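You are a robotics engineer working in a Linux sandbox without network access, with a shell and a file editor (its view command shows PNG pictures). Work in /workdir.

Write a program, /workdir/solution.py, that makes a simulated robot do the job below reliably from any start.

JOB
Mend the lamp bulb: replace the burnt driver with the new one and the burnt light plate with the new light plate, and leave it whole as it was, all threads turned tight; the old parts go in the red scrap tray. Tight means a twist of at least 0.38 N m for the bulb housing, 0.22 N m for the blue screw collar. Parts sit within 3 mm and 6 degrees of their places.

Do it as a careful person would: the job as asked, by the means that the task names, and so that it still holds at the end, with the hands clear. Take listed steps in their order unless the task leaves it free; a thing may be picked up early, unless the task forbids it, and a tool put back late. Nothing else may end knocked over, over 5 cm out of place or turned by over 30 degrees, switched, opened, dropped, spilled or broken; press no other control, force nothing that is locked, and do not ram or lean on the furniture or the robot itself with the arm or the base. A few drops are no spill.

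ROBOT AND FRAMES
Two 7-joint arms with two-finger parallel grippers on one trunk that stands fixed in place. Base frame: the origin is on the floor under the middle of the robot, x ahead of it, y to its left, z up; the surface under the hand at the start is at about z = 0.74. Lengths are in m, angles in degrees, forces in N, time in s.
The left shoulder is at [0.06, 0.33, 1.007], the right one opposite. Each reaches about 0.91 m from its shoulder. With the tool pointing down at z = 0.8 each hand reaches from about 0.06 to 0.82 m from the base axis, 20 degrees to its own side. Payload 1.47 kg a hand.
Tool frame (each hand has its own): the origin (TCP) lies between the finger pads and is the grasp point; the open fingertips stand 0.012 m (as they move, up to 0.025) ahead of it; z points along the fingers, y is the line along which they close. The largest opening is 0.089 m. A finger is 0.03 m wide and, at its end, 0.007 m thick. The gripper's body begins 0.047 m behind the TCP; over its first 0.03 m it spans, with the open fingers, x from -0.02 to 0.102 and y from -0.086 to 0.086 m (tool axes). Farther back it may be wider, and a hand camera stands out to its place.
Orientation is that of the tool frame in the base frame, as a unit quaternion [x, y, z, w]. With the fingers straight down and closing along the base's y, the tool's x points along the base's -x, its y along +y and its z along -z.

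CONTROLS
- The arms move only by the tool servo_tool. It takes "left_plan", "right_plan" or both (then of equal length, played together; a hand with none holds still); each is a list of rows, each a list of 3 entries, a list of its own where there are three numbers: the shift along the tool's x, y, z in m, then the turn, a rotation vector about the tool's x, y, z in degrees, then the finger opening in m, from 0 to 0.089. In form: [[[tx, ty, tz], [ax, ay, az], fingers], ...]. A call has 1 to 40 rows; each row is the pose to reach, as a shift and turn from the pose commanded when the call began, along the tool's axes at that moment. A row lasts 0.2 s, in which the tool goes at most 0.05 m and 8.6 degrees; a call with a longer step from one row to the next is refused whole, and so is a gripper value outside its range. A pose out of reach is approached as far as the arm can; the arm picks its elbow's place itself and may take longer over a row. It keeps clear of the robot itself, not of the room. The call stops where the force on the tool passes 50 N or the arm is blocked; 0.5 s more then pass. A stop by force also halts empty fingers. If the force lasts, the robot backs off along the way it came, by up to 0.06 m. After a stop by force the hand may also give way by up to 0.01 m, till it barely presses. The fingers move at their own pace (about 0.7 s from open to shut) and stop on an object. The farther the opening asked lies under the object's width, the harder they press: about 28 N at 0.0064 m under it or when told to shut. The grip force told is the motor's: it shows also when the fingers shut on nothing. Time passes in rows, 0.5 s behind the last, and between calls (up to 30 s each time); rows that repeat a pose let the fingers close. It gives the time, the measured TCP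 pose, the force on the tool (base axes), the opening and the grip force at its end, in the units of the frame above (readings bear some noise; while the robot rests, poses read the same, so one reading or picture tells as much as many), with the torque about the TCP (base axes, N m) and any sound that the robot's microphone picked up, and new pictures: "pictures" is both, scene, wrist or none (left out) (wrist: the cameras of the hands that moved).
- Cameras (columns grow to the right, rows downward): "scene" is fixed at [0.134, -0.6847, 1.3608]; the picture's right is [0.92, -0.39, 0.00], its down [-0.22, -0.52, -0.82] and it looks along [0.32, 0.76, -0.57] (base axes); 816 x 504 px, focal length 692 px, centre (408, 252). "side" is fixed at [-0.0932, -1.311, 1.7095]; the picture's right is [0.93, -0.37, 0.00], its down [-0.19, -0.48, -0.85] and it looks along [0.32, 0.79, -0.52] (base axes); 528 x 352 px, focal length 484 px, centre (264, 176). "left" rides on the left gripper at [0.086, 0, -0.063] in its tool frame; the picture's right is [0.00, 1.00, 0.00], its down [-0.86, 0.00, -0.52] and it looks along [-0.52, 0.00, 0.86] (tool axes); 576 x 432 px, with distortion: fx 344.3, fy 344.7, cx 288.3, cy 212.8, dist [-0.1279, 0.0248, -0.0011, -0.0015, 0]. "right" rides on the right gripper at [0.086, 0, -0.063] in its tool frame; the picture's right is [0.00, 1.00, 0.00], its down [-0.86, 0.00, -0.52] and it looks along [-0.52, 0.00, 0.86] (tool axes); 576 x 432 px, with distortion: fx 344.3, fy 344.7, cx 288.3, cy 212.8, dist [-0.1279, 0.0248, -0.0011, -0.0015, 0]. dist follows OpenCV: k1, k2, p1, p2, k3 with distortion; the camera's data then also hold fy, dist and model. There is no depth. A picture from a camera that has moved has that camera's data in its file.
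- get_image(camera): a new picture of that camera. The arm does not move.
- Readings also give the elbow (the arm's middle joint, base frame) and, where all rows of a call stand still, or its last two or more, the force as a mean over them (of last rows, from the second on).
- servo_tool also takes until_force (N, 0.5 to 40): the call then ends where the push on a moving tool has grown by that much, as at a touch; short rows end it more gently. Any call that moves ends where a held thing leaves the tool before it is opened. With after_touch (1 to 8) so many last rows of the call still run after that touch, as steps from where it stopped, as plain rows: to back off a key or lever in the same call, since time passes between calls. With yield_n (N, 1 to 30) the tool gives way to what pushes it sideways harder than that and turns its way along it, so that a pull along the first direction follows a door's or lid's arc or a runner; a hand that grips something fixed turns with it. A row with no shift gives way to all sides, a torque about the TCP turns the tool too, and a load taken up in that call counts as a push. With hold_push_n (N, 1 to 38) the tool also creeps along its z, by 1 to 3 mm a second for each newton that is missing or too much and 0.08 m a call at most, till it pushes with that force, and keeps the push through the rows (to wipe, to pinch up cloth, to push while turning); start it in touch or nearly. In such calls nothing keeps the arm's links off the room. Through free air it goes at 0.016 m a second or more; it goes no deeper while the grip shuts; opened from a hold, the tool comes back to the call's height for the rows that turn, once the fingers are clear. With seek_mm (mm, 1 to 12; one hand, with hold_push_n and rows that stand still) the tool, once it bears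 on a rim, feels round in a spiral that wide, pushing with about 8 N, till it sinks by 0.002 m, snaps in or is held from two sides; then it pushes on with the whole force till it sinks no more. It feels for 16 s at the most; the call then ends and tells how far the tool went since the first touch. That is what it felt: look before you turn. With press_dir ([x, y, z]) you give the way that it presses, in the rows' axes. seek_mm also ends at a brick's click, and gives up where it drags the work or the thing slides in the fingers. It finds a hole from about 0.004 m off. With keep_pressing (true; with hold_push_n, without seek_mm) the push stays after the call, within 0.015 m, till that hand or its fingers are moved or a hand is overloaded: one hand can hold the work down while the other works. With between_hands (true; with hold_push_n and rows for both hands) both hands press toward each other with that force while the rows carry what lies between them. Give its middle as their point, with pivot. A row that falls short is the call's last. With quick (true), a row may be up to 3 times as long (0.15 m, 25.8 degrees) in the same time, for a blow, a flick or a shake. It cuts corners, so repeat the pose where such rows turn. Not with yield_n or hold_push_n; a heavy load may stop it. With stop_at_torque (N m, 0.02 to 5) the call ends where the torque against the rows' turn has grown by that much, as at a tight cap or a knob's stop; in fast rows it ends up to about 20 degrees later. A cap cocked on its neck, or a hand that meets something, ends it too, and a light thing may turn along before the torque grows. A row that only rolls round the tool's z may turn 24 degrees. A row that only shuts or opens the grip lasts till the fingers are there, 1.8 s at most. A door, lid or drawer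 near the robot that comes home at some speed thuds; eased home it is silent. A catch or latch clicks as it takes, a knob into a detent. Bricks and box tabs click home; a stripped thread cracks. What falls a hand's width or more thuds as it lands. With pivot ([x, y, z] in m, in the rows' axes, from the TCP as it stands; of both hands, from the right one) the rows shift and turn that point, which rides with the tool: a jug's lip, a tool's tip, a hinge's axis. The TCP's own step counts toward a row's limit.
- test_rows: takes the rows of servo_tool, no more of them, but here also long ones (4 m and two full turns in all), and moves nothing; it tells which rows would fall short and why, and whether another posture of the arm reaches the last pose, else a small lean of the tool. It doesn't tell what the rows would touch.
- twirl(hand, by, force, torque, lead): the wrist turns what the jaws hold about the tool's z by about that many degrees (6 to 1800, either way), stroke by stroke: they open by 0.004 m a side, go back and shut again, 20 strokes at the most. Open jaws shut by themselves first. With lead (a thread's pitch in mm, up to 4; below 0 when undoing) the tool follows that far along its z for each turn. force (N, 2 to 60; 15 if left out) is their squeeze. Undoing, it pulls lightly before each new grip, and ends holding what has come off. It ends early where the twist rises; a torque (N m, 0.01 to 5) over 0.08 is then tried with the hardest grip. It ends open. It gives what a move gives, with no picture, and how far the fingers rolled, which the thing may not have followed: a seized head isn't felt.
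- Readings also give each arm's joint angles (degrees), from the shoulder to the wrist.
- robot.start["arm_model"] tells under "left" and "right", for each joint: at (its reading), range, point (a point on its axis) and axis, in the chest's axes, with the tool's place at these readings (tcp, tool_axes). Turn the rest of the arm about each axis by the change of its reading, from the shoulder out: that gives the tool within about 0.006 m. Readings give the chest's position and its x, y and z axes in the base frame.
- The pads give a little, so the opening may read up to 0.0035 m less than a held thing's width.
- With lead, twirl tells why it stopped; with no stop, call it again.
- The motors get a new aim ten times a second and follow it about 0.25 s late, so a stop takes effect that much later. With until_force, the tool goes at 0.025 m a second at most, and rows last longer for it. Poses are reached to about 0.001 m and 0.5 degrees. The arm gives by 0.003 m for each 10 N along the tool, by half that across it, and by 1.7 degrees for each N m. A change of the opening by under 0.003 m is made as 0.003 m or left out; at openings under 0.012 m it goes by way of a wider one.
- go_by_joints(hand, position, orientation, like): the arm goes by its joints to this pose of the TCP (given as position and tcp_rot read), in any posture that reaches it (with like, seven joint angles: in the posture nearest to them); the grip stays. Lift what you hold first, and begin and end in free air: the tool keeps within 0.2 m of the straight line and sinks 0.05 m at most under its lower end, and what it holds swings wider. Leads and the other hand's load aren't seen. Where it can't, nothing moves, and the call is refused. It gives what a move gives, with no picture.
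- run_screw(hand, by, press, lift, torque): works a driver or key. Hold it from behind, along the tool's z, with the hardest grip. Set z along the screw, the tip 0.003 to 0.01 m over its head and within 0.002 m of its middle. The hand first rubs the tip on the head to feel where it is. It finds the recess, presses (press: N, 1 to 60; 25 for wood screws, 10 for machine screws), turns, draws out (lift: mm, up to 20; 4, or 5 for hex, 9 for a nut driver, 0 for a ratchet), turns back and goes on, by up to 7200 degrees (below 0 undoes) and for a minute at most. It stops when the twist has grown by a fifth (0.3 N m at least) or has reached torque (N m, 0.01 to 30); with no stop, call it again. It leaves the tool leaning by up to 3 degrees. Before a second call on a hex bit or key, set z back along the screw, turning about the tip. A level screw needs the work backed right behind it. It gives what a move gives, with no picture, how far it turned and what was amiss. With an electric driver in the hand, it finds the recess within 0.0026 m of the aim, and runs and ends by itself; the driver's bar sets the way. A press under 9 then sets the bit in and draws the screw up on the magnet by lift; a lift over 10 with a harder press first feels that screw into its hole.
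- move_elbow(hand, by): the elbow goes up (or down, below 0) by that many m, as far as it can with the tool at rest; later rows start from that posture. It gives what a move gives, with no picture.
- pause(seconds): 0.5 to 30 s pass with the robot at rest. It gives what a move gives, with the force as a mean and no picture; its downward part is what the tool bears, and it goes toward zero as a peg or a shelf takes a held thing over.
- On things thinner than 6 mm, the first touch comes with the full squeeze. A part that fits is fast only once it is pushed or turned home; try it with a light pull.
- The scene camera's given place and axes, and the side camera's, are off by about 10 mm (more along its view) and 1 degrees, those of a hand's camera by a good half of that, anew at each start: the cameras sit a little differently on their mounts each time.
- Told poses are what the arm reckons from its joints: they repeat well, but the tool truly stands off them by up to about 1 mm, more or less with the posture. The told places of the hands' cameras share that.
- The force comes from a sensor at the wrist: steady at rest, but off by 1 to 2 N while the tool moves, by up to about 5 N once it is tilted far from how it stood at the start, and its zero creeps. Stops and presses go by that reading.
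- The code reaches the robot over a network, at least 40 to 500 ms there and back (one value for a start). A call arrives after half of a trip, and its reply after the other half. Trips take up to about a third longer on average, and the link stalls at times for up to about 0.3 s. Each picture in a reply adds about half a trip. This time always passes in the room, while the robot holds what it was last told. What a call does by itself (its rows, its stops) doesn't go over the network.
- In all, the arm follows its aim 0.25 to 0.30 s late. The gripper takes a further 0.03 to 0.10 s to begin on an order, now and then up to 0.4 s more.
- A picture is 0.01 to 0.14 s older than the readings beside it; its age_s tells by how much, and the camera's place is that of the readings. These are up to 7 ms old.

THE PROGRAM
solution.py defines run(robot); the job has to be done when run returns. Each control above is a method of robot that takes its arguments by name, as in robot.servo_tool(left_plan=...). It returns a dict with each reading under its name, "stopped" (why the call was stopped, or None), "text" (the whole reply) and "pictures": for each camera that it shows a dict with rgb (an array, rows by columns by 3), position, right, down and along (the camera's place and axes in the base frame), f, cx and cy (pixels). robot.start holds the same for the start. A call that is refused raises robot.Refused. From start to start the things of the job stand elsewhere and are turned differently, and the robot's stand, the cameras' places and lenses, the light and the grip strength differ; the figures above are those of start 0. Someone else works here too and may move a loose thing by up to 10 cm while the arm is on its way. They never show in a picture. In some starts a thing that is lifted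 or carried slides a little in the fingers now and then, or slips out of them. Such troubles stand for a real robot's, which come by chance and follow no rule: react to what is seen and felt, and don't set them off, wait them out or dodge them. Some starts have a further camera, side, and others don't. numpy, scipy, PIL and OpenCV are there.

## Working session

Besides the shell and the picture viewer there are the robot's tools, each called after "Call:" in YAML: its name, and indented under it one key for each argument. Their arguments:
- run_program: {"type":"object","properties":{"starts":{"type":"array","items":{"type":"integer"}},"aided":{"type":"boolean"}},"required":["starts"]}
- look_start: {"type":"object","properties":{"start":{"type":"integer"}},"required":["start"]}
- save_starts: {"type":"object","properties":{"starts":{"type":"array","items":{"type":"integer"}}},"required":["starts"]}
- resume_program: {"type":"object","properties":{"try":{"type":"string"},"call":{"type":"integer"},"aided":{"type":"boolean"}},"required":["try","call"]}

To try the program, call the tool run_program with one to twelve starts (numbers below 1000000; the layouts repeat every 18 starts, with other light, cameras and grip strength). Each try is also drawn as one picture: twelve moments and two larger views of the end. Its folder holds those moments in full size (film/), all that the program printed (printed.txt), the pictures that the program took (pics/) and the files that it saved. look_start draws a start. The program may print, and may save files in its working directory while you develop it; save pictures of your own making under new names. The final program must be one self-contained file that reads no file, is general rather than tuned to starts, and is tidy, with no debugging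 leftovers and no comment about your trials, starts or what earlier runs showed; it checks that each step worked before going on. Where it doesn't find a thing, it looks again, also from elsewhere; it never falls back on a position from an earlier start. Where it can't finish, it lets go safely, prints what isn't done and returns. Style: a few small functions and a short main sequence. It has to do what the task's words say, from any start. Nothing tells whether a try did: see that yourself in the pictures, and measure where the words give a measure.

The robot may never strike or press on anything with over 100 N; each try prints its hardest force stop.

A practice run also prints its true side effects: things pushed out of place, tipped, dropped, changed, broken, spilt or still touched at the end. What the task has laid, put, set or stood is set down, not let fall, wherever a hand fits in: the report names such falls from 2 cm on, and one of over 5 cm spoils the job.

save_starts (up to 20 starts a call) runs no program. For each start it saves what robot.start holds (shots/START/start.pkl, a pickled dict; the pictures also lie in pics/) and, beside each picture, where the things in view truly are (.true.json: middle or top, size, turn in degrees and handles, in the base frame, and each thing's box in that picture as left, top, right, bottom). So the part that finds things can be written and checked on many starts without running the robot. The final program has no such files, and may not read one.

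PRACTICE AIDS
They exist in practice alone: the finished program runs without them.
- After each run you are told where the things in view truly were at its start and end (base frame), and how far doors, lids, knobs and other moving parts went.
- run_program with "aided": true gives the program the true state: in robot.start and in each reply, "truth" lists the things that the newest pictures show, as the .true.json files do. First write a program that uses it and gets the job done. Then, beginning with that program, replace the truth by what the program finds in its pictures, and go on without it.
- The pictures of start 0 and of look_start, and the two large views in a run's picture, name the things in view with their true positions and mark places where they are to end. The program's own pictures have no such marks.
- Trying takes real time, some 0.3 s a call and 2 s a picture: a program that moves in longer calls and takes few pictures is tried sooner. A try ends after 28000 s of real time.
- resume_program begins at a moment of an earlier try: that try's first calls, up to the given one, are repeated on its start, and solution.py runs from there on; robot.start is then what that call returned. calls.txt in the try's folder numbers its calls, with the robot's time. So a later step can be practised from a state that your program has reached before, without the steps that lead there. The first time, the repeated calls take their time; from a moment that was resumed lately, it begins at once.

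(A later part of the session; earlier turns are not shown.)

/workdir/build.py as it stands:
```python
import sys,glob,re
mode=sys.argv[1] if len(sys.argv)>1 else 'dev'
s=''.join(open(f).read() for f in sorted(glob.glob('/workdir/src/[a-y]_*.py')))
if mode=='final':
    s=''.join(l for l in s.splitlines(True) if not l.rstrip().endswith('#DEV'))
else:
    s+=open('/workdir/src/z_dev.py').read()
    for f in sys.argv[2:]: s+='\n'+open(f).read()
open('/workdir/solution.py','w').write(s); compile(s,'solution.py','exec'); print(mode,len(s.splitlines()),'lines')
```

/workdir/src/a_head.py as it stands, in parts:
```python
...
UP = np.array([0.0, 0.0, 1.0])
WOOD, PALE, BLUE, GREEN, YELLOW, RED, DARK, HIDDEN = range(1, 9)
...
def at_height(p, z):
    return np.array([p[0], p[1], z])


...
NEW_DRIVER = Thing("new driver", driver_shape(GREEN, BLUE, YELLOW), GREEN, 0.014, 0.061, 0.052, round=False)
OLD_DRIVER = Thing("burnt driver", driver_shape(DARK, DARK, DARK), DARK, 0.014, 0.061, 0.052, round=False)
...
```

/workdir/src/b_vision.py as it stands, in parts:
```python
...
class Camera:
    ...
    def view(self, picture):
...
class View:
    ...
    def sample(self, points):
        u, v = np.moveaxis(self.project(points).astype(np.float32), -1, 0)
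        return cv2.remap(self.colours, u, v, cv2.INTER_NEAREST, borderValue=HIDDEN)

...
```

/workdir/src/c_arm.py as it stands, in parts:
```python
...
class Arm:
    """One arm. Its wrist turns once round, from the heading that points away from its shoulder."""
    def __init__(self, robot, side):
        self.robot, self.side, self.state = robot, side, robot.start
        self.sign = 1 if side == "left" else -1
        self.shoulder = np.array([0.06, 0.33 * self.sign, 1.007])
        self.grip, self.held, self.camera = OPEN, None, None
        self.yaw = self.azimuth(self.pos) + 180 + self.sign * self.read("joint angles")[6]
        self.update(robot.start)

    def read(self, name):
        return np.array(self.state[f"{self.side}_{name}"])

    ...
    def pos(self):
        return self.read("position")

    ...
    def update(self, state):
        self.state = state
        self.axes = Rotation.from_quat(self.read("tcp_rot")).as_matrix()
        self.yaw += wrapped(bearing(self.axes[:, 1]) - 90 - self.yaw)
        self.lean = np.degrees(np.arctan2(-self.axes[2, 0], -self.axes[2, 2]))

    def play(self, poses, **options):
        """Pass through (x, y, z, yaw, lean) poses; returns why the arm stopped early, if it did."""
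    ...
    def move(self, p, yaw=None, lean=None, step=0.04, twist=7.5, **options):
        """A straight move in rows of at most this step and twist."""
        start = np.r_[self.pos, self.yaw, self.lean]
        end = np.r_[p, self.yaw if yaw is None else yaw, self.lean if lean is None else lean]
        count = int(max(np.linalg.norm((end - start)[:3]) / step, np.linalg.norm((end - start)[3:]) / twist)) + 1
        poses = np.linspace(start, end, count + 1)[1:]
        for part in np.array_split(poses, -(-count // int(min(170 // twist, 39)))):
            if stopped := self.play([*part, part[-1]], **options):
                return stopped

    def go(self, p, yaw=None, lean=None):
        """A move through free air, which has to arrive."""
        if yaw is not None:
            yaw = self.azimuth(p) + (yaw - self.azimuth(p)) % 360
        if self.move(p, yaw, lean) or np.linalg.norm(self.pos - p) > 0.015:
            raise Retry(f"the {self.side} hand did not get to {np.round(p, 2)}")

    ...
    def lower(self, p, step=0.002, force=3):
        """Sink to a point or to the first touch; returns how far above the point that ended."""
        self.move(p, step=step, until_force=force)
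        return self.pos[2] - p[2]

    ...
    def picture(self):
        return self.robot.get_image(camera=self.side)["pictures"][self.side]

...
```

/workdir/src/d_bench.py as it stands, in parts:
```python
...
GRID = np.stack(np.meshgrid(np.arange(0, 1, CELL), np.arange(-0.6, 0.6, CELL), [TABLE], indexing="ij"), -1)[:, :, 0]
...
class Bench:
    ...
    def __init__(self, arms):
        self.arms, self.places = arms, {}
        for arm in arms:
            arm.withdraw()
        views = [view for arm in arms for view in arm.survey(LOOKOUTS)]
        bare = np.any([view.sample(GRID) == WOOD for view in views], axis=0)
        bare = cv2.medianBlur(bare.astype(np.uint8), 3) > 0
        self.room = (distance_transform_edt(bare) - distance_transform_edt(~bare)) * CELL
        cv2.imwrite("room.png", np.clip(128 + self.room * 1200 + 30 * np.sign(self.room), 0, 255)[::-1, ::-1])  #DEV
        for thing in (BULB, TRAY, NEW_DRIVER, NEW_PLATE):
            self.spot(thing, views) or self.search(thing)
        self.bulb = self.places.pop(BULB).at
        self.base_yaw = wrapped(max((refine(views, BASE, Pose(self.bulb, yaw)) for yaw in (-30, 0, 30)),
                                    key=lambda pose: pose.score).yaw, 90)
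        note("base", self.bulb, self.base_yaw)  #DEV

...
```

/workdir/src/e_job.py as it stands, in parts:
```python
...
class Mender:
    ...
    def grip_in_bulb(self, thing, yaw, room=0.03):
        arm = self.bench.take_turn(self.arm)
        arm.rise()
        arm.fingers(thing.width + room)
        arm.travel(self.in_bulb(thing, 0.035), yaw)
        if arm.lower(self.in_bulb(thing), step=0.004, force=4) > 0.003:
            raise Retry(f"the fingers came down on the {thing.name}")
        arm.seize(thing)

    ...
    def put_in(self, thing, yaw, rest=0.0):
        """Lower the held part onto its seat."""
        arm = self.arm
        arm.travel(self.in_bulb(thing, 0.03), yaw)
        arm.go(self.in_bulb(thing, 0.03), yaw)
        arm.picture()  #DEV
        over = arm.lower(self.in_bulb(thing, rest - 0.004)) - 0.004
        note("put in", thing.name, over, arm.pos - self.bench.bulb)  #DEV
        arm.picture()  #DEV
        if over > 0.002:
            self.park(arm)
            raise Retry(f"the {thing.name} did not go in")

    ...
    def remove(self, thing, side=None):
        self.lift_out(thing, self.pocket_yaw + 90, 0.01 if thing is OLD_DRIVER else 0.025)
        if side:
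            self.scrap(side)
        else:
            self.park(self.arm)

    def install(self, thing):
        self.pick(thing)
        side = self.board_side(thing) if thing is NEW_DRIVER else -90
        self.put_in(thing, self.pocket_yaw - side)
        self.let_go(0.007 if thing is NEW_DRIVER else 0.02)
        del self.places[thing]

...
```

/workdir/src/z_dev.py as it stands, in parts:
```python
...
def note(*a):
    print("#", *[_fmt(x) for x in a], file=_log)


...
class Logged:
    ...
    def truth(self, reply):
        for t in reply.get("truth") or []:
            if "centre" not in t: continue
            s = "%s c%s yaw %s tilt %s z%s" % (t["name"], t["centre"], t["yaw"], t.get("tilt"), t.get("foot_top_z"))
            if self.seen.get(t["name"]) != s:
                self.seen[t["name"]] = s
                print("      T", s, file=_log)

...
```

```bash
cd /workdir; python3 - <<'E'
def sub(f,a,b):
    s=open(f).read(); assert a in s,(f,a); open(f,'w').write(s.replace(a,b))
f='src/c_arm.py'
sub(f,'''        self.update(robot.start)
''','''        self.update(robot.start)
        self.aim = [self.yaw, self.lean]
''')
sub(f,'''        start = np.r_[self.pos, self.yaw, self.lean]
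        end = np.r_[p, self.yaw if yaw is None else yaw, self.lean if lean is None else lean]
''','''        self.aim = [self.aim[0] if yaw is None else yaw, self.aim[1] if lean is None else lean]
        start, end = np.r_[self.pos, self.yaw, self.lean], np.r_[p, self.aim]
''')
sub(f,'''            if stopped := self.play([*part, part[-1]], **options):
                return stopped
''','''            if stopped := self.play([*part, part[-1]], **options):
                self.aim = [self.yaw, self.lean]
                return stopped
''')
sub(f,'''        self.move(p, step=step, until_force=force)
        return''','''        heights = np.linspace(self.pos[2], p[2], max(int((self.pos[2] - p[2]) / step), 0) + 2)[1:]
        for part in np.array_split(heights, len(heights) // 7 + 1):
            if self.play([np.r_[p[:2], z, self.aim] for z in part], until_force=force):
                break
        return''')
f='src/d_bench.py'
sub(f,"bare = np.any([view.sample(GRID) == WOOD for view in views], axis=0)","bare = np.isin([view.sample(GRID) for view in views], (WOOD, RED)).any(axis=0)")
sub(f,"[::-1, ::-1])  #DEV","[::-1, ::-1].astype(np.uint8))  #DEV")
f='src/e_job.py'
sub(f,"force=4) > 0.003:","force=4) > (0.008 if thing is OLD_DRIVER else 0.003):")
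sub(f,"0.01 if thing is OLD_DRIVER else 0.025","0.0045 if thing is OLD_DRIVER else 0.025")
sub(f,"0.007 if thing is NEW_DRIVER else 0.02","0.0045 if thing is NEW_DRIVER else 0.02")
sub(f,"        arm.picture()  #DEV\n        over","        over")
f='src/z_dev.py'
sub(f,'''            if "centre" not in t: continue
''','''            if "centre" not in t or abs(t["centre"][1]) > 0.55: continue
''')
E
python3 build.py dev
```

```text
dev 828 lines
```

Call:
run_program:
  starts: [0,1,2]
  aided: true

```text
start 0: the program ran to its end; ended at 694 s after 345 calls; force stops 0; side effects: none; picture: runs/015_start0/film.png
truly, at the start (base frame, m): new driver middle [0.504, -0.166, 0.765], turned -88.0 degrees; new light plate middle [0.371, -0.225, 0.747], turned -137.0 degrees; bulb housing middle [0.445, -0.08, 0.798], turned -90.0 degrees; blue screw collar middle [0.445, -0.08, 0.842], turned -90.0 degrees; white diffuser middle [0.445, -0.08, 0.877], turned -90.0 degrees; bulb scrap top [0.334, 0.086, 0.744], turned -93.0 degrees; red scrap tray middle [0.334, 0.086, 0.754], turned -93.0 degrees; leaflet middle [0.653, -0.01, 0.873], turned -81.0 degrees
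truly, at the end (base frame, m): new driver middle [0.445, -0.08, 0.817], turned -90.0 degrees; new light plate middle [0.445, -0.08, 0.854], turned -166.0 degrees; bulb housing middle [0.445, -0.08, 0.798], turned -90.0 degrees; blue screw collar middle [0.445, -0.08, 0.842], turned -65.0 degrees; white diffuser middle [0.445, -0.08, 0.877], turned -3.0 degrees; burnt driver middle [0.337, 0.12, 0.769], turned 30.0 degrees; burnt light plate middle [0.332, 0.057, 0.751], turned 31.0 degrees; bulb scrap top [0.334, 0.086, 0.744], turned -93.0 degrees; long reflector rod middle [0.455, -0.71, 0.753], turned -89.0 degrees; folded dipole middle [0.455, -0.782, 0.76], turned -90.0 degrees
the diffuser is not where it was
done

start 1: the program crashed; ended at 446 s after 274 calls; force stops 0; side effects: none; picture: runs/015_start1/film.png
truly, at the start (base frame, m): new driver middle [0.467, 0.024, 0.765], turned -158.0 degrees; new light plate middle [0.669, -0.201, 0.747], turned -87.0 degrees; bulb housing middle [0.645, 0.07, 0.798], turned -90.0 degrees; blue screw collar middle [0.645, 0.07, 0.842], turned -90.0 degrees; white diffuser middle [0.645, 0.07, 0.877], turned -90.0 degrees; bulb scrap top [0.524, 0.248, 0.744], turned -112.0 degrees; red scrap tray middle [0.524, 0.248, 0.754], turned -112.0 degrees
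truly, at the end (base frame, m): new driver middle [0.645, 0.07, 0.817], turned -90.0 degrees; cooling cup middle [0.646, 0.07, 0.842], turned -59.0 degrees; new light plate middle [0.669, -0.201, 0.747], turned -87.0 degrees; bulb housing middle [0.645, 0.07, 0.798], turned -90.0 degrees; blue screw collar middle [0.471, -0.141, 0.756], turned -151.0 degrees; white diffuser middle [0.541, -0.049, 0.764], turned -61.0 degrees; burnt driver middle [0.536, 0.273, 0.769], turned -30.0 degrees; burnt light plate middle [0.512, 0.219, 0.751], turned -45.0 degrees; bulb scrap top [0.524, 0.248, 0.744], turned -112.0 degrees; leaflet middle [0.919, -0.043, 0.873], turned -96.0 degrees
the cooling cup did not go in
the new light plate is not where it was
the new light plate is not where it was
the new light plate is not where it was
the right hand did not get to [ 0.83 -0.15  0.93]
Not done: the right hand did not get to [ 0.83 -0.16  0.93]
Traceback (most recent call last):
  File "solution.py", line 770, in run
    arm.withdraw()
    ~~~~~~~~~~~~^^
  File "solution.py", line 366, in withdraw
    self.rise()
    ~~~~~~~~~^^
  File "solution.py", line 327, in rise
    self.go(at_height(self.pos, z))
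    ~~~~~~~^^^^^^^^^^^^^^^^^^^^^^^^
  File "solution.py", line 323, in go
    raise Retry(f"the {self.side} hand did not get to {np.round(p, 2)}")
<run_path>.Retry: the right hand did not get to [ 0.83 -0.16  0.93]

start 2: the program ran to its end; ended at 660 s after 380 calls; force stops 0; side effects: none; picture: runs/015_start2/film.png
truly, at the start (base frame, m): new driver middle [0.44, -0.205, 0.765], turned 116.0 degrees; new light plate middle [0.614, -0.293, 0.747], turned 22.0 degrees; bulb housing middle [0.545, -0.03, 0.798], turned -90.0 degrees; blue screw collar middle [0.545, -0.03, 0.842], turned -90.0 degrees; white diffuser middle [0.545, -0.03, 0.877], turned -90.0 degrees; bulb scrap top [0.608, 0.239, 0.744], turned -91.0 degrees; red scrap tray middle [0.608, 0.239, 0.754], turned -91.0 degrees
truly, at the end (base frame, m): new driver middle [0.545, -0.03, 0.817], turned -90.0 degrees; new light plate middle [0.545, -0.03, 0.854], turned 141.0 degrees; bulb housing middle [0.545, -0.03, 0.798], turned -90.0 degrees; blue screw collar middle [0.545, -0.03, 0.842], turned -29.0 degrees; white diffuser middle [0.545, -0.03, 0.878], turned 5.0 degrees; burnt driver middle [0.61, 0.267, 0.769], turned -30.0 degrees; burnt light plate middle [0.609, 0.213, 0.751], turned -45.0 degrees; bulb scrap top [0.608, 0.239, 0.744], turned -91.0 degrees; long reflector rod middle [0.555, -0.66, 0.753], turned -89.0 degrees
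the cooling cup did not go in
done
```

```bash
cd /workdir; cat > tmp/lg.sh <<'E'
#!/bin/bash
# lg.sh RUN [from-pattern] [to-pattern] : compact log
f=$(ls -d /workdir/runs/$1*|head -1)/log.txt
if [ -n "$2" ]; then sed -n "/$2/,/${3:-XXXX}/p" $f; else grep '^#' $f; fi | sed -E 's/stopped in row ([0-9]+) \([a-z]+ hand\): the force on the tool changed.*/TOUCH\1/; s/until_force:/uf/; s/ +/ /g; s/\[ /[/g; s/ \]/]/g; s/0\.0000 0\.0000 /- /g; s/, /,/g; s/0\././g; s/ j\[[^]]*\]//' | cut -c1-${W:-170}
E
chmod +x tmp/lg.sh; tmp/lg.sh 015_start0 | sed -n '6,200p' | grep -v "axis\|set down"; echo; tmp/lg.sh 015_start1 | grep -v "axis\|set down"
```

```text
# ==== step remove_diffuser
# bulb [.4467 -.0803 .74]
# free spot [.29 -.09 .74] .0870
# ==== step remove_collar
# free spot [.37 -.34 .74] .0900
# ==== step remove burnt light plate 1
# spot scrap tray ([.3357 .0895] 88 - .9600)
# ==== step remove cooling cup
# free spot [.28 .26 .74] .0861
# ==== step remove burnt driver -1
# spot scrap tray ([.337 .0902] 88 - .8700)
# board 90:.8089 -90:.8065
# ==== step install new driver
# pick new driver (-.0056 96.0000 0)
# spot new driver ([.505 -.1662] 1 - .7700)
# shift right (.0300 9.7500 0)
# free spot [.49 -.36 .74] .0851
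# spot new driver ([.49 -.3593] 59 - .9300)
# offset [.0005 -.0002 .0009]
# board 90:.5621 -90:.6196
# put in new driver .0010 [.0001 . .114]
# ==== step install cooling cup
# pick cooling cup (.0246 225 0)
# spot cooling cup ([.1886 .1965] 0 - .3300) ([.28 .2607] 0 - .9900)
# offset [. -.0001 .0008]
# put in cooling cup .0008 [-.0001 .0007 .1198]
# ==== step install new light plate
# pick new light plate (.0224 210 0)
# spot new light plate ([.37 -.225] 0 - .7500)
# offset [.0001 .0003 -.0001]
# put in new light plate -.0003 [-.0001 -.0008 .1357]
# ==== step screw_on_collar
# pick collar (.0300 135 0)
# spot collar ([.3707 -.339] 0 - .5700)
# offset [-.0003 . -.0002]
# put in collar -.0004 [.0001 -.0001 .1176]
# ==== step snap_on_diffuser
# pick diffuser (.0300 210 0)
# spot diffuser ([.2686 -.1804] 0 - .9700)
# RETRY the diffuser is not where it was
# ==== step snap_on_diffuser
# pick diffuser (.0300 180 0)
# spot diffuser ([.2694 -.1791] 0 - .9700)
# offset [-.0004 -.0005 -.0002]
# put in diffuser .0001 [.0002 -.0006 .1431]

# spot bulb ([.6484 .072] 0 - .8200) ([.6468 .0704] 0 - .7600) ([.6291 .0521] 0 - .5500) ([.5758 .0885] 0 - .1800) ([.6381 .0682] 0 - .7200) ([.6404 .0686] 0 - .8900)
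# spot scrap tray ([.5278 .2519] 69 - .9800) ([.52 .2447] 69 - .9700) ([.5218 .2475] 68 - .9700) ([.5198 .2466] 68 - .9600)
# spot new driver ([.4804 .0335] 216 90 0 .6600) ([.4686 .0241] 288 - .6300) ([.4663 .0243] 297 - .7800) ([.4725 .0139] 141 90 0 .6100) ([.4612 .0241] 293 - .6100) ([.461
# spot new light plate ([.3511 .1213] 0 - .5200) ([.3585 .0162] 0 - .5200) ([.6722 -.2021] 0 - .9100) ([.6712 -.2028] 0 - .9400) ([.3843 -.3469] 0 - .4300) ([.6705 -.2035
# base [.6468 .0704 .74] .7500
# ==== step remove_diffuser
# bulb [.6436 .0689 .74]
# free spot [.54 -.05 .74] .0877
# ==== step remove_collar
# free spot [.47 -.14 .74] .0855
# ==== step remove burnt light plate 1
# spot scrap tray ([.5243 .2456] 68 - .9700)
# ==== step remove cooling cup
# free spot [.7 .22 .74] .0843
# ==== step remove burnt driver -1
# spot scrap tray ([.5241 .2473] 68 - .8800)
# board 90:.7629 -90:.7737
# ==== step install new driver
# pick new driver (.0230 387.0000 0)
# spot new driver ([.467 .0227] 290 - .9200)
# offset [-.0002 .0006 .]
# board 90:.7003 -90:.7436
# put in new driver .0002 [-.0001 -.0003 .1132]
# ==== step install cooling cup
# pick cooling cup (.0300 120 0)
# spot cooling cup ([.7008 .2195] 0 - .9800)
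# offset [-.0004 . -.0004]
# put in cooling cup .0035 [-.0007 -.0001 .1225]
# free spot [.7 .22 .74] .0847
# RETRY the cooling cup did not go in
# ==== step install cooling cup
# pick cooling cup (.0300 120 0)
# spot cooling cup ([.7005 .2206] 0 - .9800)
# offset [-.0004 -. .0005]
# put in cooling cup .0008 [.0007 -.0001 .1198]
# ==== step install new light plate
# pick new light plate (-.1135 105 0)
# spot new light plate ([.7876 -.1965] 0 - .8700) ([.6682 -.2011] 0 - .7300)
# RETRY the new light plate is not where it was
# ==== step install new light plate
# pick new light plate (-.1986 120 0)
# spot new light plate ([.8169 -.1295] 0 - .6300)
# RETRY the new light plate is not where it was
# ==== step install new light plate
# pick new light plate (-.1863 120 0)
# spot new light plate ([.8335 -.1536] 0 - .6000)
# RETRY the new light plate is not where it was
# ==== step install new light plate
# pick new light plate (-.2125 120 0)
# spot new light plate
# RETRY the right hand did not get to [.83 -.15 .93]
```

```bash
cd /workdir; tmp/lg.sh 015_start2 | grep "put in\|board\|offset\|axis"; tmp/lg.sh 015_start2 "put in diffuser" | head -40; tmp/lg.sh 015_start1 "step install cooling" "put in" | tail -32
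```

```text
# ==== step feel_axis
# axis [.5447 -.0302 .74]
# axis [.5447 -.0302 .74]
# axis [.5447 -.0302 .74]
# board 90:.7821 -90:.8114
# offset [.0006 .0002 .0003]
# board 90:.7423 -90:.6784
# put in new driver .0004 [.0003 -.0003 .1134]
# offset [.0009 -.0004 -.0005]
# put in cooling cup .0038 [-. -.0008 .1228]
# offset [.0003 -.0003 .0002]
# put in cooling cup .0005 [.0001 -.0002 .1195]
# offset [-.0001 .0001 .]
# put in new light plate .0002 [.0006 . .1362]
# offset [-. .0003 .]
# put in collar -.0001 [.0001 .0003 .1179]
# offset [.0004 -.0009 .0006]
# put in diffuser .0008 [.0002 -.0003 .1438]
# put in diffuser .0008 [.0002 -.0003 .1438]
360 image left
361 L t634 n2 [.5449 -.0305 .8837] y-246.6 l.0 F[.3,.2,.0] T[.01,.04,.0] o.0764 g0 
362 L t635 n3 [.5438 -.0303 .9298] y-246.6 l-.1 F[.2,.0,-.1] T[.04,.02,-.01] o.0764 g0 
363 L t636 n2 [.5439 -.0305 .9415] y-246.7 l.2 F[.1,.0,-.4] T[.03,.02,-.01] o.0764 g0 
364 L t638 n2 [.544 -.0305 .9412] y-246.7 l.2 F[.1,.0,-.3] T[.04,.02,-.01] o.0099 g0 
365 L t639 n5 [.5448 -.0299 .9313] y-246.7 l.2 F[.2,.1,.1] T[.02,.02,.0] o.0099 g0 uf3
366 L t641 n5 [.545 -.0302 .9275] y-246.7 l-.5 F[.1,.1,.2] T[.02,.0,.0] o.0099 g0 uf3 TOUCH5
367 L t642 n2 [.545 -.0305 .9274] y-246.7 l.1 F[-.2,.0,2.4] T[.0,.01,-.01] o.0099 g0 
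368 L t643 n2 [.5451 -.0306 .9273] y-246.1 l.1 F[-.7,.7,5.5] T[.03,.06,.0] o.0099 g0 
 T new driver c[.546,-.03,.817] yaw -9.0 tilt 0 z[.792,.842]
369 L t644 n2 [.5452 -.0306 .9273] y-246.6 l-.0 F[-1.1,1.4,7.1] T[.07,.1,.0] o.0099 g0 
370 L t645 n2 [.5453 -.0307 .9272] y-246.6 l-.0 F[-1.9,2.2,1.0] T[.1,.11,.0] o.0099 g0 
371 L t646 n2 [.5451 -.0306 .9272] y-246.6 l-.1 F[-1.0,1.7,1.9] T[.08,.13,.01] o.0099 g0 
372 L t647 n2 [.5454 -.0307 .9272] y-246.9 l.1 F[-1.6,2.2,14.1] T[.11,.1,.0] o.0099 g0 
 T white diffuser c[.545,-.03,.878] yaw 4.0 tilt 0 z[.854,.902]
373 L t648 n2 [.5453 -.0307 .9272] y-246.4 l-.1 F[-2.2,3.1,15.5] T[.14,.15,-.01] o.0099 g0 
 T white diffuser c[.545,-.03,.878] yaw 5.0 tilt 0 z[.854,.902]
374 L t649 n2 [.5455 -.031 .9272] y-246.7 l.1 F[-3.0,4.0,18.6] T[.14,.19,.01] o.0099 g0 
 T white diffuser c[.545,-.03,.878] yaw 4.0 tilt 0 z[.854,.902]
375 L t650 n2 [.5455 -.031 .9272] y-246.7 l.1 F[-3.6,4.8,2.3] T[.16,.2,.0] o.0099 g0 
 T white diffuser c[.546,-.03,.878] yaw 4.0 tilt 0 z[.854,.902]
376 L t652 n2 [.5457 -.0309 .9272] y-246.5 l-.1 F[-4.6,5.7,23.9] T[.32,.23,.01] o.0099 g0 
 T white diffuser c[.546,-.03,.878] yaw 5.0 tilt 0 z[.854,.902]
377 L t652 n2 [.5447 -.0305 .9412] y-246.5 l.2 F[.2,.2,-.2] T[.0,.03,.0] o.0099 g0 
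 T new driver c[.545,-.03,.817] yaw -9.0 tilt 0 z[.792,.842]
 T white diffuser c[.545,-.03,.878] yaw 5.0 tilt 0 z[.854,.902]
378 L t654 n6 [.4961 .0053 1.0998] y-246.6 l.1 F[.3,.2,-.2] T[.01,.03,-.01] o.0099 g0 
379 L t659 n16 [.2931 .5602 1.0994] y-255.2 l.0 F[.3,.1,-.1] T[.02,.04,.01] o.0099 g0 
380 L t660 move_elbow n0 [.293 .5602 1.0994] y-255.2 l.0 F[.2,.1,.0] T[.01,.03,.0] o.0099 g0 by:.2000 left hand out of reach,approached as far as the arm can: row 1
210 L t367 n4 [.6998 .2203 .8347] y-15.3 l-.1 F[.2,-.2,-.3] T[.04,.04,.01] o.0884 g0 
211 image left
# spot cooling cup ([.7005 .2206] 0 - .9800)
212 L t369 n2 [.7006 .2207 .8286] y-149.7 l-.3 F[.4,-.4,.1] T[.06,.07,.02] o.0884 g0 
213 L t370 n2 [.7006 .2205 .8287] y-149.8 l.1 F[.5,-.2,-.1] T[.03,.08,.01] o.0784 g0 
214 L t372 n5 [.7003 .2206 .8093] y-149.8 l-.3 F[.4,-.5,-.1] T[.09,.06,.02] o.0784 g0 uf4
215 L t373 n5 [.7006 .2202 .7884] y-15.3 l.1 F[.1,-.6,-.4] T[.09,.03,.02] o.0784 g0 uf4
216 L t375 n5 [.7004 .2211 .7692] y-149.7 l.4 F[.3,-.1,-.3] T[.01,.05,.02] o.0784 g0 uf4
217 L t376 n2 [.7008 .2208 .7692] y-149.8 l.3 F[.5,-.4,-.3] T[.07,.08,.01] o.0488 g27 
 T cooling cup c[.701,.221,.752] yaw -3.0 tilt 0 z[.74,.763]
218 L t377 n2 [.7009 .2217 .7689] y-149.8 l.2 F[.4,-.3,-.1] T[.05,.06,.01] o.0740 g0 
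 T cooling cup c[.701,.221,.751] yaw -3.0 tilt 0 z[.74,.763]
219 L t381 n14 [.7006 .2208 .769] y-24.0 l-.0 F[.1,-.4,-.1] T[.06,.02,.02] o.0740 g0 
220 L t382 n2 [.7008 .2208 .7691] y-239.9 l-.0 F[.0,-.4,-.1] T[.06,.01,.01] o.0740 g0 
221 L t383 n2 [.701 .2204 .7695] y-24.0 l.1 F[.4,-.1,-.1] T[.04,.05,.01] o.0488 g25 
 T cooling cup c[.702,.22,.752] yaw -3.0 tilt 0 z[.74,.763]
# offset [-.0004 -. .0005]
222 L t385 n6 [.7004 .2197 .9306] y-239.9 l.0 F[.6,-.1,-.2] T[.02,.1,.01] o.0488 g25 
 T cooling cup c[.701,.22,.913] yaw -3.0 tilt 1 z[.901,.925]
223 L t387 n5 [.6436 .0699 .929] y-269.2 l-.0 F[.3,-.4,-.7] T[.05,.06,.02] o.0488 g25 
 T cooling cup c[.644,.07,.911] yaw -6.0 tilt 0 z[.899,.923]
224 L t388 n3 [.6452 .0701 .8896] y-269.2 l.1 F[.2,-.3,-.5] T[.04,.04,.01] o.0488 g25 
 T cooling cup c[.646,.07,.872] yaw -6.0 tilt 0 z[.86,.883]
225 L t389 n2 [.6438 .0699 .8893] y-269.2 l.1 F[.4,-.1,-.6] T[.02,.06,.01] o.0488 g25 
 T cooling cup c[.644,.07,.872] yaw -6.0 tilt 0 z[.86,.883]
226 L t391 n6 [.645 .0698 .8774] y-269.2 l.1 F[.2,-.5,-.2] T[.07,.04,.02] o.0488 g25 uf3
 T cooling cup c[.645,.069,.86] yaw -6.0 tilt 0 z[.848,.871]
227 L t393 n6 [.6438 .0698 .8665] y-269.8 l-.1 F[.4,-.1,-.2] T[.02,.07,.02] o.0488 g26 uf3
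 T cooling cup c[.644,.07,.849] yaw -6.0 tilt 1 z[.837,.86]
228 L t395 n6 [.6451 .0698 .8598] y-269.0 l-.1 F[.1,.1,.4] T[.03,.04,.02] o.0488 g25 uf3 TOUCH6
 T cooling cup c[.646,.07,.842] yaw -59.0 tilt 0 z[.83,.854]
# put in cooling cup .0008 [.0007 -.0001 .1198]
```

```bash
cd /workdir; grep -n "T white diffuser" runs/015_start0/log.txt | tail -22 | head -8; grep -n -B12 "T white diffuser c\[0.269" runs/015_start0/log.txt | head -14 | cut -c1-150; cat > tmp/x1.py <<'E'
def run(robot):
    robot=Logged(robot); a=Arm(robot,'left'); a.grip=0.0387
    B=np.array([0.6444,0.0699,0.74])
    a.go(B+0.16*UP,90,0)
    def raw(rows,**o):
        a.update(robot.servo_tool(left_plan=[[list(s),[0,0,0],a.grip] for s in rows],**o))
    for k in range(3): raw([[0,0,0]]*2)
    for rep in range(2):
        for k in range(4): raw([[0,0,0.002*i] for i in range(1,5)],until_force=3)
        raw([[0,0,0]]*2)
        raw([[0,0,-0.032]]*2)
    for d in (0.0005,0.0005,-0.0005,-0.0005,0.001,-0.001): raw([[0,d,0]]*2)
    for dx,dy in ((0.0015,0),(0,0.003),(-0.003,-0.002)):
        a.go(B+0.135*UP+[dx,dy,0],90,0)
        note('over',a.lower(B+0.115*UP+[dx,dy,0])-0.004)
        raw([[0,0,0]]*2,hold_push_n=6,seek_mm=6); note(a.state['text'].split('\n')[0]); note([l for l in a.state['text'].split('\n') if not l.startswith(('left','right','chest','time'))])
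        a.go(at_height(a.pos,0.88))
E
python3 build.py dev tmp/x1.py
```

```text
5:      T white diffuser c[0.445, -0.08, 0.877] yaw -90.0 tilt 0 z[0.853, 0.901]
51:      T white diffuser c[0.446, -0.078, 0.9] yaw -90.0 tilt 0 z[0.876, 0.924]
53:      T white diffuser c[0.446, -0.078, 0.924] yaw -90.0 tilt 0 z[0.9, 0.948]
56:      T white diffuser c[0.289, -0.091, 0.924] yaw -13.0 tilt 0 z[0.9, 0.948]
58:      T white diffuser c[0.289, -0.091, 0.925] yaw -13.0 tilt 0 z[0.901, 0.949]
61:      T white diffuser c[0.289, -0.09, 0.783] yaw -13.0 tilt 0 z[0.759, 0.807]
63:      T white diffuser c[0.288, -0.091, 0.771] yaw -13.0 tilt 0 z[0.747, 0.795]
65:      T white diffuser c[0.289, -0.09, 0.764] yaw -13.0 tilt 0 z[0.74, 0.788]
482-# pick diffuser (0.0300 180 0)
483-308 R t635  n2 [ 0.2896 -0.0896  0.9294] y-60.3 l-0.0 F[0.1, 0.0, -0.1] T[0.0, 0.0, -0.01] o0.0888 g0 j[11, 58, -83] 
484-309 R t637  n5 [ 0.2692 -0.18    0.9304] y-90.0 l0.2 F[0.2, 0.3, -0.2] T[-0.04, 0.02, -0.01] o0.0888 g0 j[14, 66, -67] 
485-310 R t638  n4 [ 0.2687 -0.1809  0.8352] y-90.0 l-0.1 F[0.7, 0.1, -0.2] T[-0.02, 0.08, -0.01] o0.0888 g0 j[18, 44, -67] 
486-311 image right
487-# spot diffuser ([ 0.2694 -0.1791] 0 0.0000 0.0000 0.9700)
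488-312 R t640  n2 [ 0.2691 -0.1783  0.8287] y-90.0 l0.1 F[0.2, 0.3, -0.2] T[-0.06, 0.01, 0.0] o0.0888 g0 j[18, 41, -67] 
489-313 R t641  n2 [ 0.269  -0.1784  0.8287] y-90.0 l0.1 F[0.2, 0.3, -0.3] T[-0.06, 0.01, 0.0] o0.0888 g0 j[18, 41, -67] 
490-314 R t643  n5 [ 0.2699 -0.1796  0.8093] y-90.0 l-0.1 F[0.2, 0.1, -0.3] T[-0.01, 0.01, -0.01] o0.0888 g0 j[18, 36, -67] until_force:4
491-315 R t645  n5 [ 0.2688 -0.179   0.7883] y-90.0 l-0.1 F[0.4, 0.3, 0.0] T[-0.04, 0.04, -0.01] o0.0888 g0 j[18, 29, -66] until_force:4
492-316 R t647  n5 [ 0.2695 -0.1788  0.7692] y-90.0 l0.1 F[0.5, 0.1, -0.1] T[-0.01, 0.05, 0.0] o0.0888 g0 j[17, 23, -65] until_force:4
493-317 R t648  n2 [ 0.2697 -0.1789  0.7694] y-90.0 l-0.0 F[0.2, 0.0, 0.0] T[0.0, 0.03, 0.0] o0.0577 g25 j[17, 23, -66] 
494:      T white diffuser c[0.269, -0.18, 0.764] yaw -7.0 tilt 0 z[0.74, 0.788]
495-318 R t650  n2 [ 0.2698 -0.1789  0.7694] y-90.0 l-0.0 F[0.2, 0.1, 0.0] T[-0.01, 0.02, 0.01] o0.0815 g0 j[17, 23, -66] 
dev 846 lines
```

Call:
resume_program:
  try: "015_start1"
  call: 222
  aided: true

```text
start 1: the program ran to its end; ended at 459 s after 37 calls; force stops 0; side effects: bulb sink is still touched; picture: runs/016_start1/film.png
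truly, at the start (base frame, m): new driver middle [0.467, 0.024, 0.765], turned -158.0 degrees; new light plate middle [0.669, -0.201, 0.747], turned -87.0 degrees; bulb housing middle [0.645, 0.07, 0.798], turned -90.0 degrees; blue screw collar middle [0.645, 0.07, 0.842], turned -90.0 degrees; white diffuser middle [0.645, 0.07, 0.877], turned -90.0 degrees; bulb scrap top [0.524, 0.248, 0.744], turned -112.0 degrees; red scrap tray middle [0.524, 0.248, 0.754], turned -112.0 degrees
truly, at the end (base frame, m): new driver middle [0.645, 0.07, 0.817], turned -90.0 degrees; cooling cup middle [0.644, 0.072, 0.864], turned -61.0 degrees; new light plate middle [0.669, -0.201, 0.747], turned -87.0 degrees; bulb housing middle [0.645, 0.07, 0.798], turned -90.0 degrees; blue screw collar middle [0.471, -0.141, 0.756], turned -151.0 degrees; white diffuser middle [0.541, -0.049, 0.764], turned -61.0 degrees; burnt driver middle [0.536, 0.273, 0.769], turned -30.0 degrees; burnt light plate middle [0.512, 0.219, 0.751], turned -45.0 degrees; bulb scrap top [0.524, 0.248, 0.744], turned -112.0 degrees; red scrap tray middle [0.524, 0.248, 0.754], turned -112.0 degrees; leaflet middle [0.893, -0.043, 0.873], turned -101.0 degrees
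```

```bash
cd /workdir; W=420 tmp/lg.sh 016 "^1 " | grep -v "^ T\|^# left_\|^# time"
```

```text
1 L t387 n6 [.6436 .07 .8999] y89.8 l.1 F[.5,-.5,-.5] T[.07,.09,.01] o.0488 g25 
2 L t388 n2 [.6436 .0699 .8997] y9.0 l.1 F[.3,-.3,-.6] T[.05,.06,.01] o.0488 g25 
3 L t389 n2 [.6436 .0699 .8997] y9.0 l.1 F[.3,-.4,-.5] T[.06,.06,.01] o.0488 g25 
4 L t390 n2 [.6436 .0699 .8997] y9.0 l.1 F[.5,-.4,-.4] T[.06,.08,.01] o.0488 g25 
5 L t392 n4 [.6439 .0697 .8912] y9.0 l.1 F[.1,-.2,-.3] T[.04,.02,.02] o.0488 g25 uf3
6 L t393 n4 [.6438 .0698 .8835] y9.0 l.1 F[.3,-.2,-.6] T[.03,.06,.01] o.0488 g25 uf3
7 L t395 n4 [.6439 .0693 .8756] y9.0 l.1 F[.1,-.1,-.4] T[.02,.03,.01] o.0488 g25 uf3
8 L t396 n4 [.6443 .07 .8675] y9.0 l.1 F[.6,-.2,-.4] T[.04,.1,.02] o.0488 g25 uf3
9 L t398 n2 [.6443 .0702 .8676] y9.0 l.1 F[.2,-.2,-.6] T[.04,.05,.01] o.0488 g25 
10 L t399 n2 [.6434 .0698 .8998] y9.0 l.1 F[.5,-.1,-.8] T[.02,.08,.01] o.0488 g24 
11 L t400 n4 [.6435 .0696 .8918] y9.0 l.1 F[.2,-.2,-.4] T[.04,.04,.01] o.0488 g25 uf3
12 L t402 n4 [.6439 .0699 .8836] y9.0 l.1 F[.5,.0,-.6] T[.0,.08,.01] o.0488 g25 uf3
13 L t403 n4 [.6436 .0697 .8751] y9.0 l.1 F[.5,-.3,-.3] T[.05,.09,.01] o.0488 g25 uf3
14 L t405 n4 [.6443 .07 .8679] y9.0 l.1 F[.3,.0,-.5] T[.01,.05,.02] o.0488 g25 uf3
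15 L t406 n2 [.6443 .0701 .868] y9.0 l.1 F[.3,.0,-.5] T[.01,.06,.02] o.0488 g25 
16 L t407 n2 [.6439 .0695 .8998] y9.0 l.1 F[.2,-.3,-.5] T[.04,.04,.01] o.0488 g26 
17 L t408 n2 [.6438 .0695 .8993] y9.0 l.1 F[.1,-.3,-.7] T[.05,.02,.01] o.0488 g25 
18 L t409 n2 [.6431 .0698 .8993] y9.0 l.1 F[.1,-.2,-.5] T[.03,.03,.01] o.0488 g25 
19 L t410 n2 [.6431 .0698 .8992] y9.0 l.1 F[.1,-.2,-.7] T[.04,.02,.01] o.0488 g25 
20 L t412 n2 [.6439 .0696 .8992] y9.0 l.1 F[.2,-.3,-.5] T[.05,.04,.01] o.0488 g25 
21 L t413 n2 [.6429 .0699 .8994] y9.0 l.1 F[.3,-.1,-.8] T[.03,.06,.02] o.0488 g25 
22 L t414 n2 [.6437 .0697 .899] y9.0 l.1 F[.1,-.2,-.6] T[.03,.03,.01] o.0488 g25 
23 L t415 n2 [.646 .0696 .8751] y9.0 l.1 F[.4,-.3,-.6] T[.04,.07,.01] o.0488 g25 
24 L t417 n6 [.6465 .0705 .8647] y9.0 l-.4 F[.1,-.2,-.5] T[.03,.03,.01] o.0488 g24 uf3
25 L t418 n5 [.6456 .0695 .8635] y9.0 l.1 F[.3,.0,.3] T[.04,.06,.02] o.0488 g26 uf3 TOUCH3
# over .0045
26 L t425 n2 [.6455 .0692 .859] y-268.9 l.2 F[.5,-.2,-.1] T[.05,.04,.01] o.0488 g25 hold_push_n:6 seek_mm:6 the left tool went since the first touch: [-.0006,-.0002,-.0043] stopped in row 2 (left hand): it sank and bears again,or is held from two sides; the commanded pose is now th
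# ['the left tool went since the first touch: [-.0006,-.0002,-.0043]','stopped in row 2 (left hand): it sank and bears again,or is held from two sides; the commanded pose is now the measured one']
27 L t426 n2 [.6457 .0689 .88] y-269.8 l.1 F[.2,-.5,-.8] T[.07,.03,.01] o.0488 g25 
28 L t427 n2 [.6446 .0729 .8752] y-269.8 l-.2 F[.3,-.3,-.4] T[.05,.05,.01] o.0488 g25 
29 L t429 n6 [.6447 .0728 .864] y89.7 l-.1 F[.6,-.5,-.2] T[.07,.1,.01] o.0488 g26 uf3
30 L t430 n5 [.6446 .0727 .8632] y89.8 l.1 F[.2,-.1,.3] T[.06,.04,.0] o.0488 g24 uf3 TOUCH3
# over .0042
31 L t439 n2 [.6438 .0721 .8598] y-268.1 l-.5 F[1.1,-.2,.2] T[.01,.09,.01] o.0488 g25 hold_push_n:6 seek_mm:6 the left tool went since the first touch: [-.0005,-.0007,-.0032] stopped in row 2 (left hand): it sank and bears again,or is held from two sides; the commanded pose is now th
# ['the left tool went since the first touch: [-.0005,-.0007,-.0032]','stopped in row 2 (left hand): it sank and bears again,or is held from two sides; the commanded pose is now the measured one']
32 L t440 n2 [.6433 .0719 .88] y-269.9 l-.2 F[.1,-.2,-.5] T[.02,.03,.01] o.0488 g25 
33 L t441 n2 [.6414 .0678 .8749] y89.6 l.2 F[.2,.0,-.4] T[-.01,.04,.01] o.0488 g25 
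34 L t443 n5 [.6425 .068 .8657] y-269.9 l.1 F[.7,.3,1.1] T[.0,.1,.01] o.0488 g25 uf3
35 L t444 n5 [.6415 .0684 .8659] y-269.8 l.1 F[1.4,-.1,.6] T[.0,.02,.02] o.0488 g25 uf3 TOUCH3
# over .0069
36 L t458 n2 [.6429 .072 .8612] y-269.4 l-1.1 F[1.3,-.7,.6] T[.03,.04,.03] o.0488 g25 hold_push_n:6 seek_mm:6 the left tool went since the first touch: [.0015,.0037,-.0047] stopped in row 2 (left hand): it sank and bears again,or is held from two sides; the commanded pose is now th
# ['the left tool went since the first touch: [.0015,.0037,-.0047]','stopped in row 2 (left hand): it sank and bears again,or is held from two sides; the commanded pose is now the measured one']
37 L t459 n2 [.6428 .0724 .8801] y-269.8 l-.2 F[.6,-.2,-.5] T[.02,.09,.02] o.0488 g25 
```

```bash
cd /workdir; sed -i 's#s/0\\././g;#s/([^0-9])0\\./\\1./g;#' tmp/lg.sh; cat tmp/lg.sh | tail -1; W=110 tmp/lg.sh 016 "^23 " | grep -v "^# "; tail -3 runs/016_start1/calls.txt | cut -c1-200; ls -la --time-style=full-iso runs/016_start1 runs/015_start*/film.png runs/015_start0/room.png | cut -c30-
```

```text
if [ -n "$2" ]; then sed -n "/$2/,/${3:-XXXX}/p" $f; else grep '^#' $f; fi | sed -E 's/stopped in row ([0-9]+) \([a-z]+ hand\): the force on the tool changed.*/TOUCH\1/; s/until_force:/uf/; s/ +/ /g; s/\[ /[/g; s/ \]/]/g; s/0\.0000 0\.0000 /- /g; s/, /,/g; s/([^0-9])0\./\1./g; s/ j\[[^]]*\]//' | cut -c1-${W:-170}
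23 L t415 n2 [.646 .0696 .8751] y90.0 l.1 F[.4,-.3,-.6] T[.04,.07,.01] o.0488 g25 
24 L t417 n6 [.6465 .0705 .8647] y90.0 l-.4 F[.1,-.2,-.5] T[.03,.03,.01] o.0488 g24 uf3
25 L t418 n5 [.6456 .0695 .8635] y90.0 l.1 F[.3,.0,.3] T[.04,.06,.02] o.0488 g26 uf3 TOUCH3
26 L t425 n2 [.6455 .0692 .859] y-268.9 l.2 F[.5,-.2,-.1] T[.05,.04,.01] o.0488 g25 hold_push_n:6 seek_mm:6 th
27 L t426 n2 [.6457 .0689 .88] y-269.8 l.1 F[.2,-.5,-.8] T[.07,.03,.01] o.0488 g25 
28 L t427 n2 [.6446 .0729 .8752] y-269.8 l-.2 F[.3,-.3,-.4] T[.05,.05,.01] o.0488 g25 
29 L t429 n6 [.6447 .0728 .864] y89.7 l-.1 F[.6,-.5,-.2] T[.07,.1,.01] o.0488 g26 uf3
30 L t430 n5 [.6446 .0727 .8632] y89.8 l.1 F[.2,-.1,.3] T[.06,.04,.0] o.0488 g24 uf3 TOUCH3
31 L t439 n2 [.6438 .0721 .8598] y-268.1 l-.5 F[1.1,-.2,.2] T[.01,.09,.01] o.0488 g25 hold_push_n:6 seek_mm:6 
32 L t440 n2 [.6433 .0719 .88] y-269.9 l-.2 F[.1,-.2,-.5] T[.02,.03,.01] o.0488 g25 
33 L t441 n2 [.6414 .0678 .8749] y89.6 l.2 F[.2,.0,-.4] T[-.01,.04,.01] o.0488 g25 
34 L t443 n5 [.6425 .068 .8657] y-269.9 l.1 F[.7,.3,1.1] T[.0,.1,.01] o.0488 g25 uf3
35 L t444 n5 [.6415 .0684 .8659] y-269.8 l.1 F[1.4,-.1,.6] T[.0,.02,.02] o.0488 g25 uf3 TOUCH3
36 L t458 n2 [.6429 .072 .8612] y-269.4 l-1.1 F[1.3,-.7,.6] T[.03,.04,.03] o.0488 g25 hold_push_n:6 seek_mm:6 
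37 L t459 n2 [.6428 .0724 .8801] y-269.8 l-.2 F[.6,-.2,-.5] T[.02,.09,.02] o.0488 g25 
257 444.2 s servo_tool
258 457.9 s servo_tool
259 459.0 s servo_tool
259 1970-01-01 00:00:00.000000000 +0000 runs/015_start0/film.png
249 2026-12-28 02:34:59.263480431 +0000 runs/015_start0/room.png
333 1970-01-01 00:00:00.000000000 +0000 runs/015_start1/film.png
372 1970-01-01 00:00:00.000000000 +0000 runs/015_start2/film.png



4096 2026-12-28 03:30:36.764590980 +0000 .
4096 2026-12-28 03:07:54.812533535 +0000 ..
5765 1970-01-01 00:00:00.000000000 +0000 calls.txt
4096 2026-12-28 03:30:36.756590980 +0000 film
5310 1970-01-01 00:00:00.000000000 +0000 film.png
6659 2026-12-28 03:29:41.053233888 +0000 log.txt
   0 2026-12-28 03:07:56.405593332 +0000 printed.txt
8697 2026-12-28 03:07:54.824103191 +0000 solution.py
```

```bash
cd /workdir; ls -la --time-style=full-iso runs/015_start*/room.png runs/015_start*/log.txt runs/014*/log.txt runs/014*/solution.py | cut -c30-; ls -la --time-style=full-iso runs/015_start0/p*.pkl | cut -c40-60,75-; nproc; uptime
```

```text
5 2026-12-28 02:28:28.176433715 +0000 runs/014_start0/log.txt
7 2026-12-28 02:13:40.600940181 +0000 runs/014_start0/solution.py
4 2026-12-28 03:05:34.568527620 +0000 runs/015_start0/log.txt
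9 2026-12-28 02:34:59.263480431 +0000 runs/015_start0/room.png
2 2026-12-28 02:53:00.185734926 +0000 runs/015_start1/log.txt
3 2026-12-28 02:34:40.283146205 +0000 runs/015_start1/room.png
7 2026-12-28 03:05:20.736527037 +0000 runs/015_start2/log.txt
5 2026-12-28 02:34:39.674020839 +0000 runs/015_start2/room.png
-28 02:33:56.2514984815_start0/p010.pkl
-28 02:34:02.6004478215_start0/p012.pkl
-28 02:34:09.6978855515_start0/p014.pkl
-28 02:34:32.3762582615_start0/p020.pkl
-28 02:34:37.6152265715_start0/p022.pkl
-28 02:34:45.2017257615_start0/p024.pkl
-28 02:35:22.1847643915_start0/p030.pkl
-28 02:36:14.8337032315_start0/p040.pkl
-28 02:42:58.6535041315_start0/p093.pkl
-28 02:44:25.1266180615_start0/p109.pkl
-28 02:45:51.6266785515_start0/p125.pkl
-28 02:47:12.6661764615_start0/p141.pkl
-28 02:47:16.7786727615_start0/p142.pkl
-28 02:47:53.9604392815_start0/p151.pkl
-28 02:48:29.8089744715_start0/p161.pkl
-28 02:49:06.4558848615_start0/p170.pkl
-28 02:49:47.0326797315_start0/p181.pkl
-28 02:50:30.1976990615_start0/p189.pkl
-28 02:51:02.1490867315_start0/p196.pkl
-28 02:52:32.9156909315_start0/p214.pkl
-28 02:53:02.0502498115_start0/p221.pkl
-28 02:54:31.2160753515_start0/p241.pkl
-28 02:54:59.5030857615_start0/p247.pkl
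-28 02:56:32.0915275215_start0/p265.pkl
-28 03:02:56.2029160415_start0/p301.pkl
-28 03:02:58.2593745715_start0/p302.pkl
-28 03:03:08.6492091715_start0/p306.pkl
-28 03:03:22.8427791715_start0/p311.pkl
-28 03:04:33.8658503915_start0/p329.pkl
2
 03:31:24 up  4:32,  0 users,  load average: 0.08, 0.02, 0.00
```

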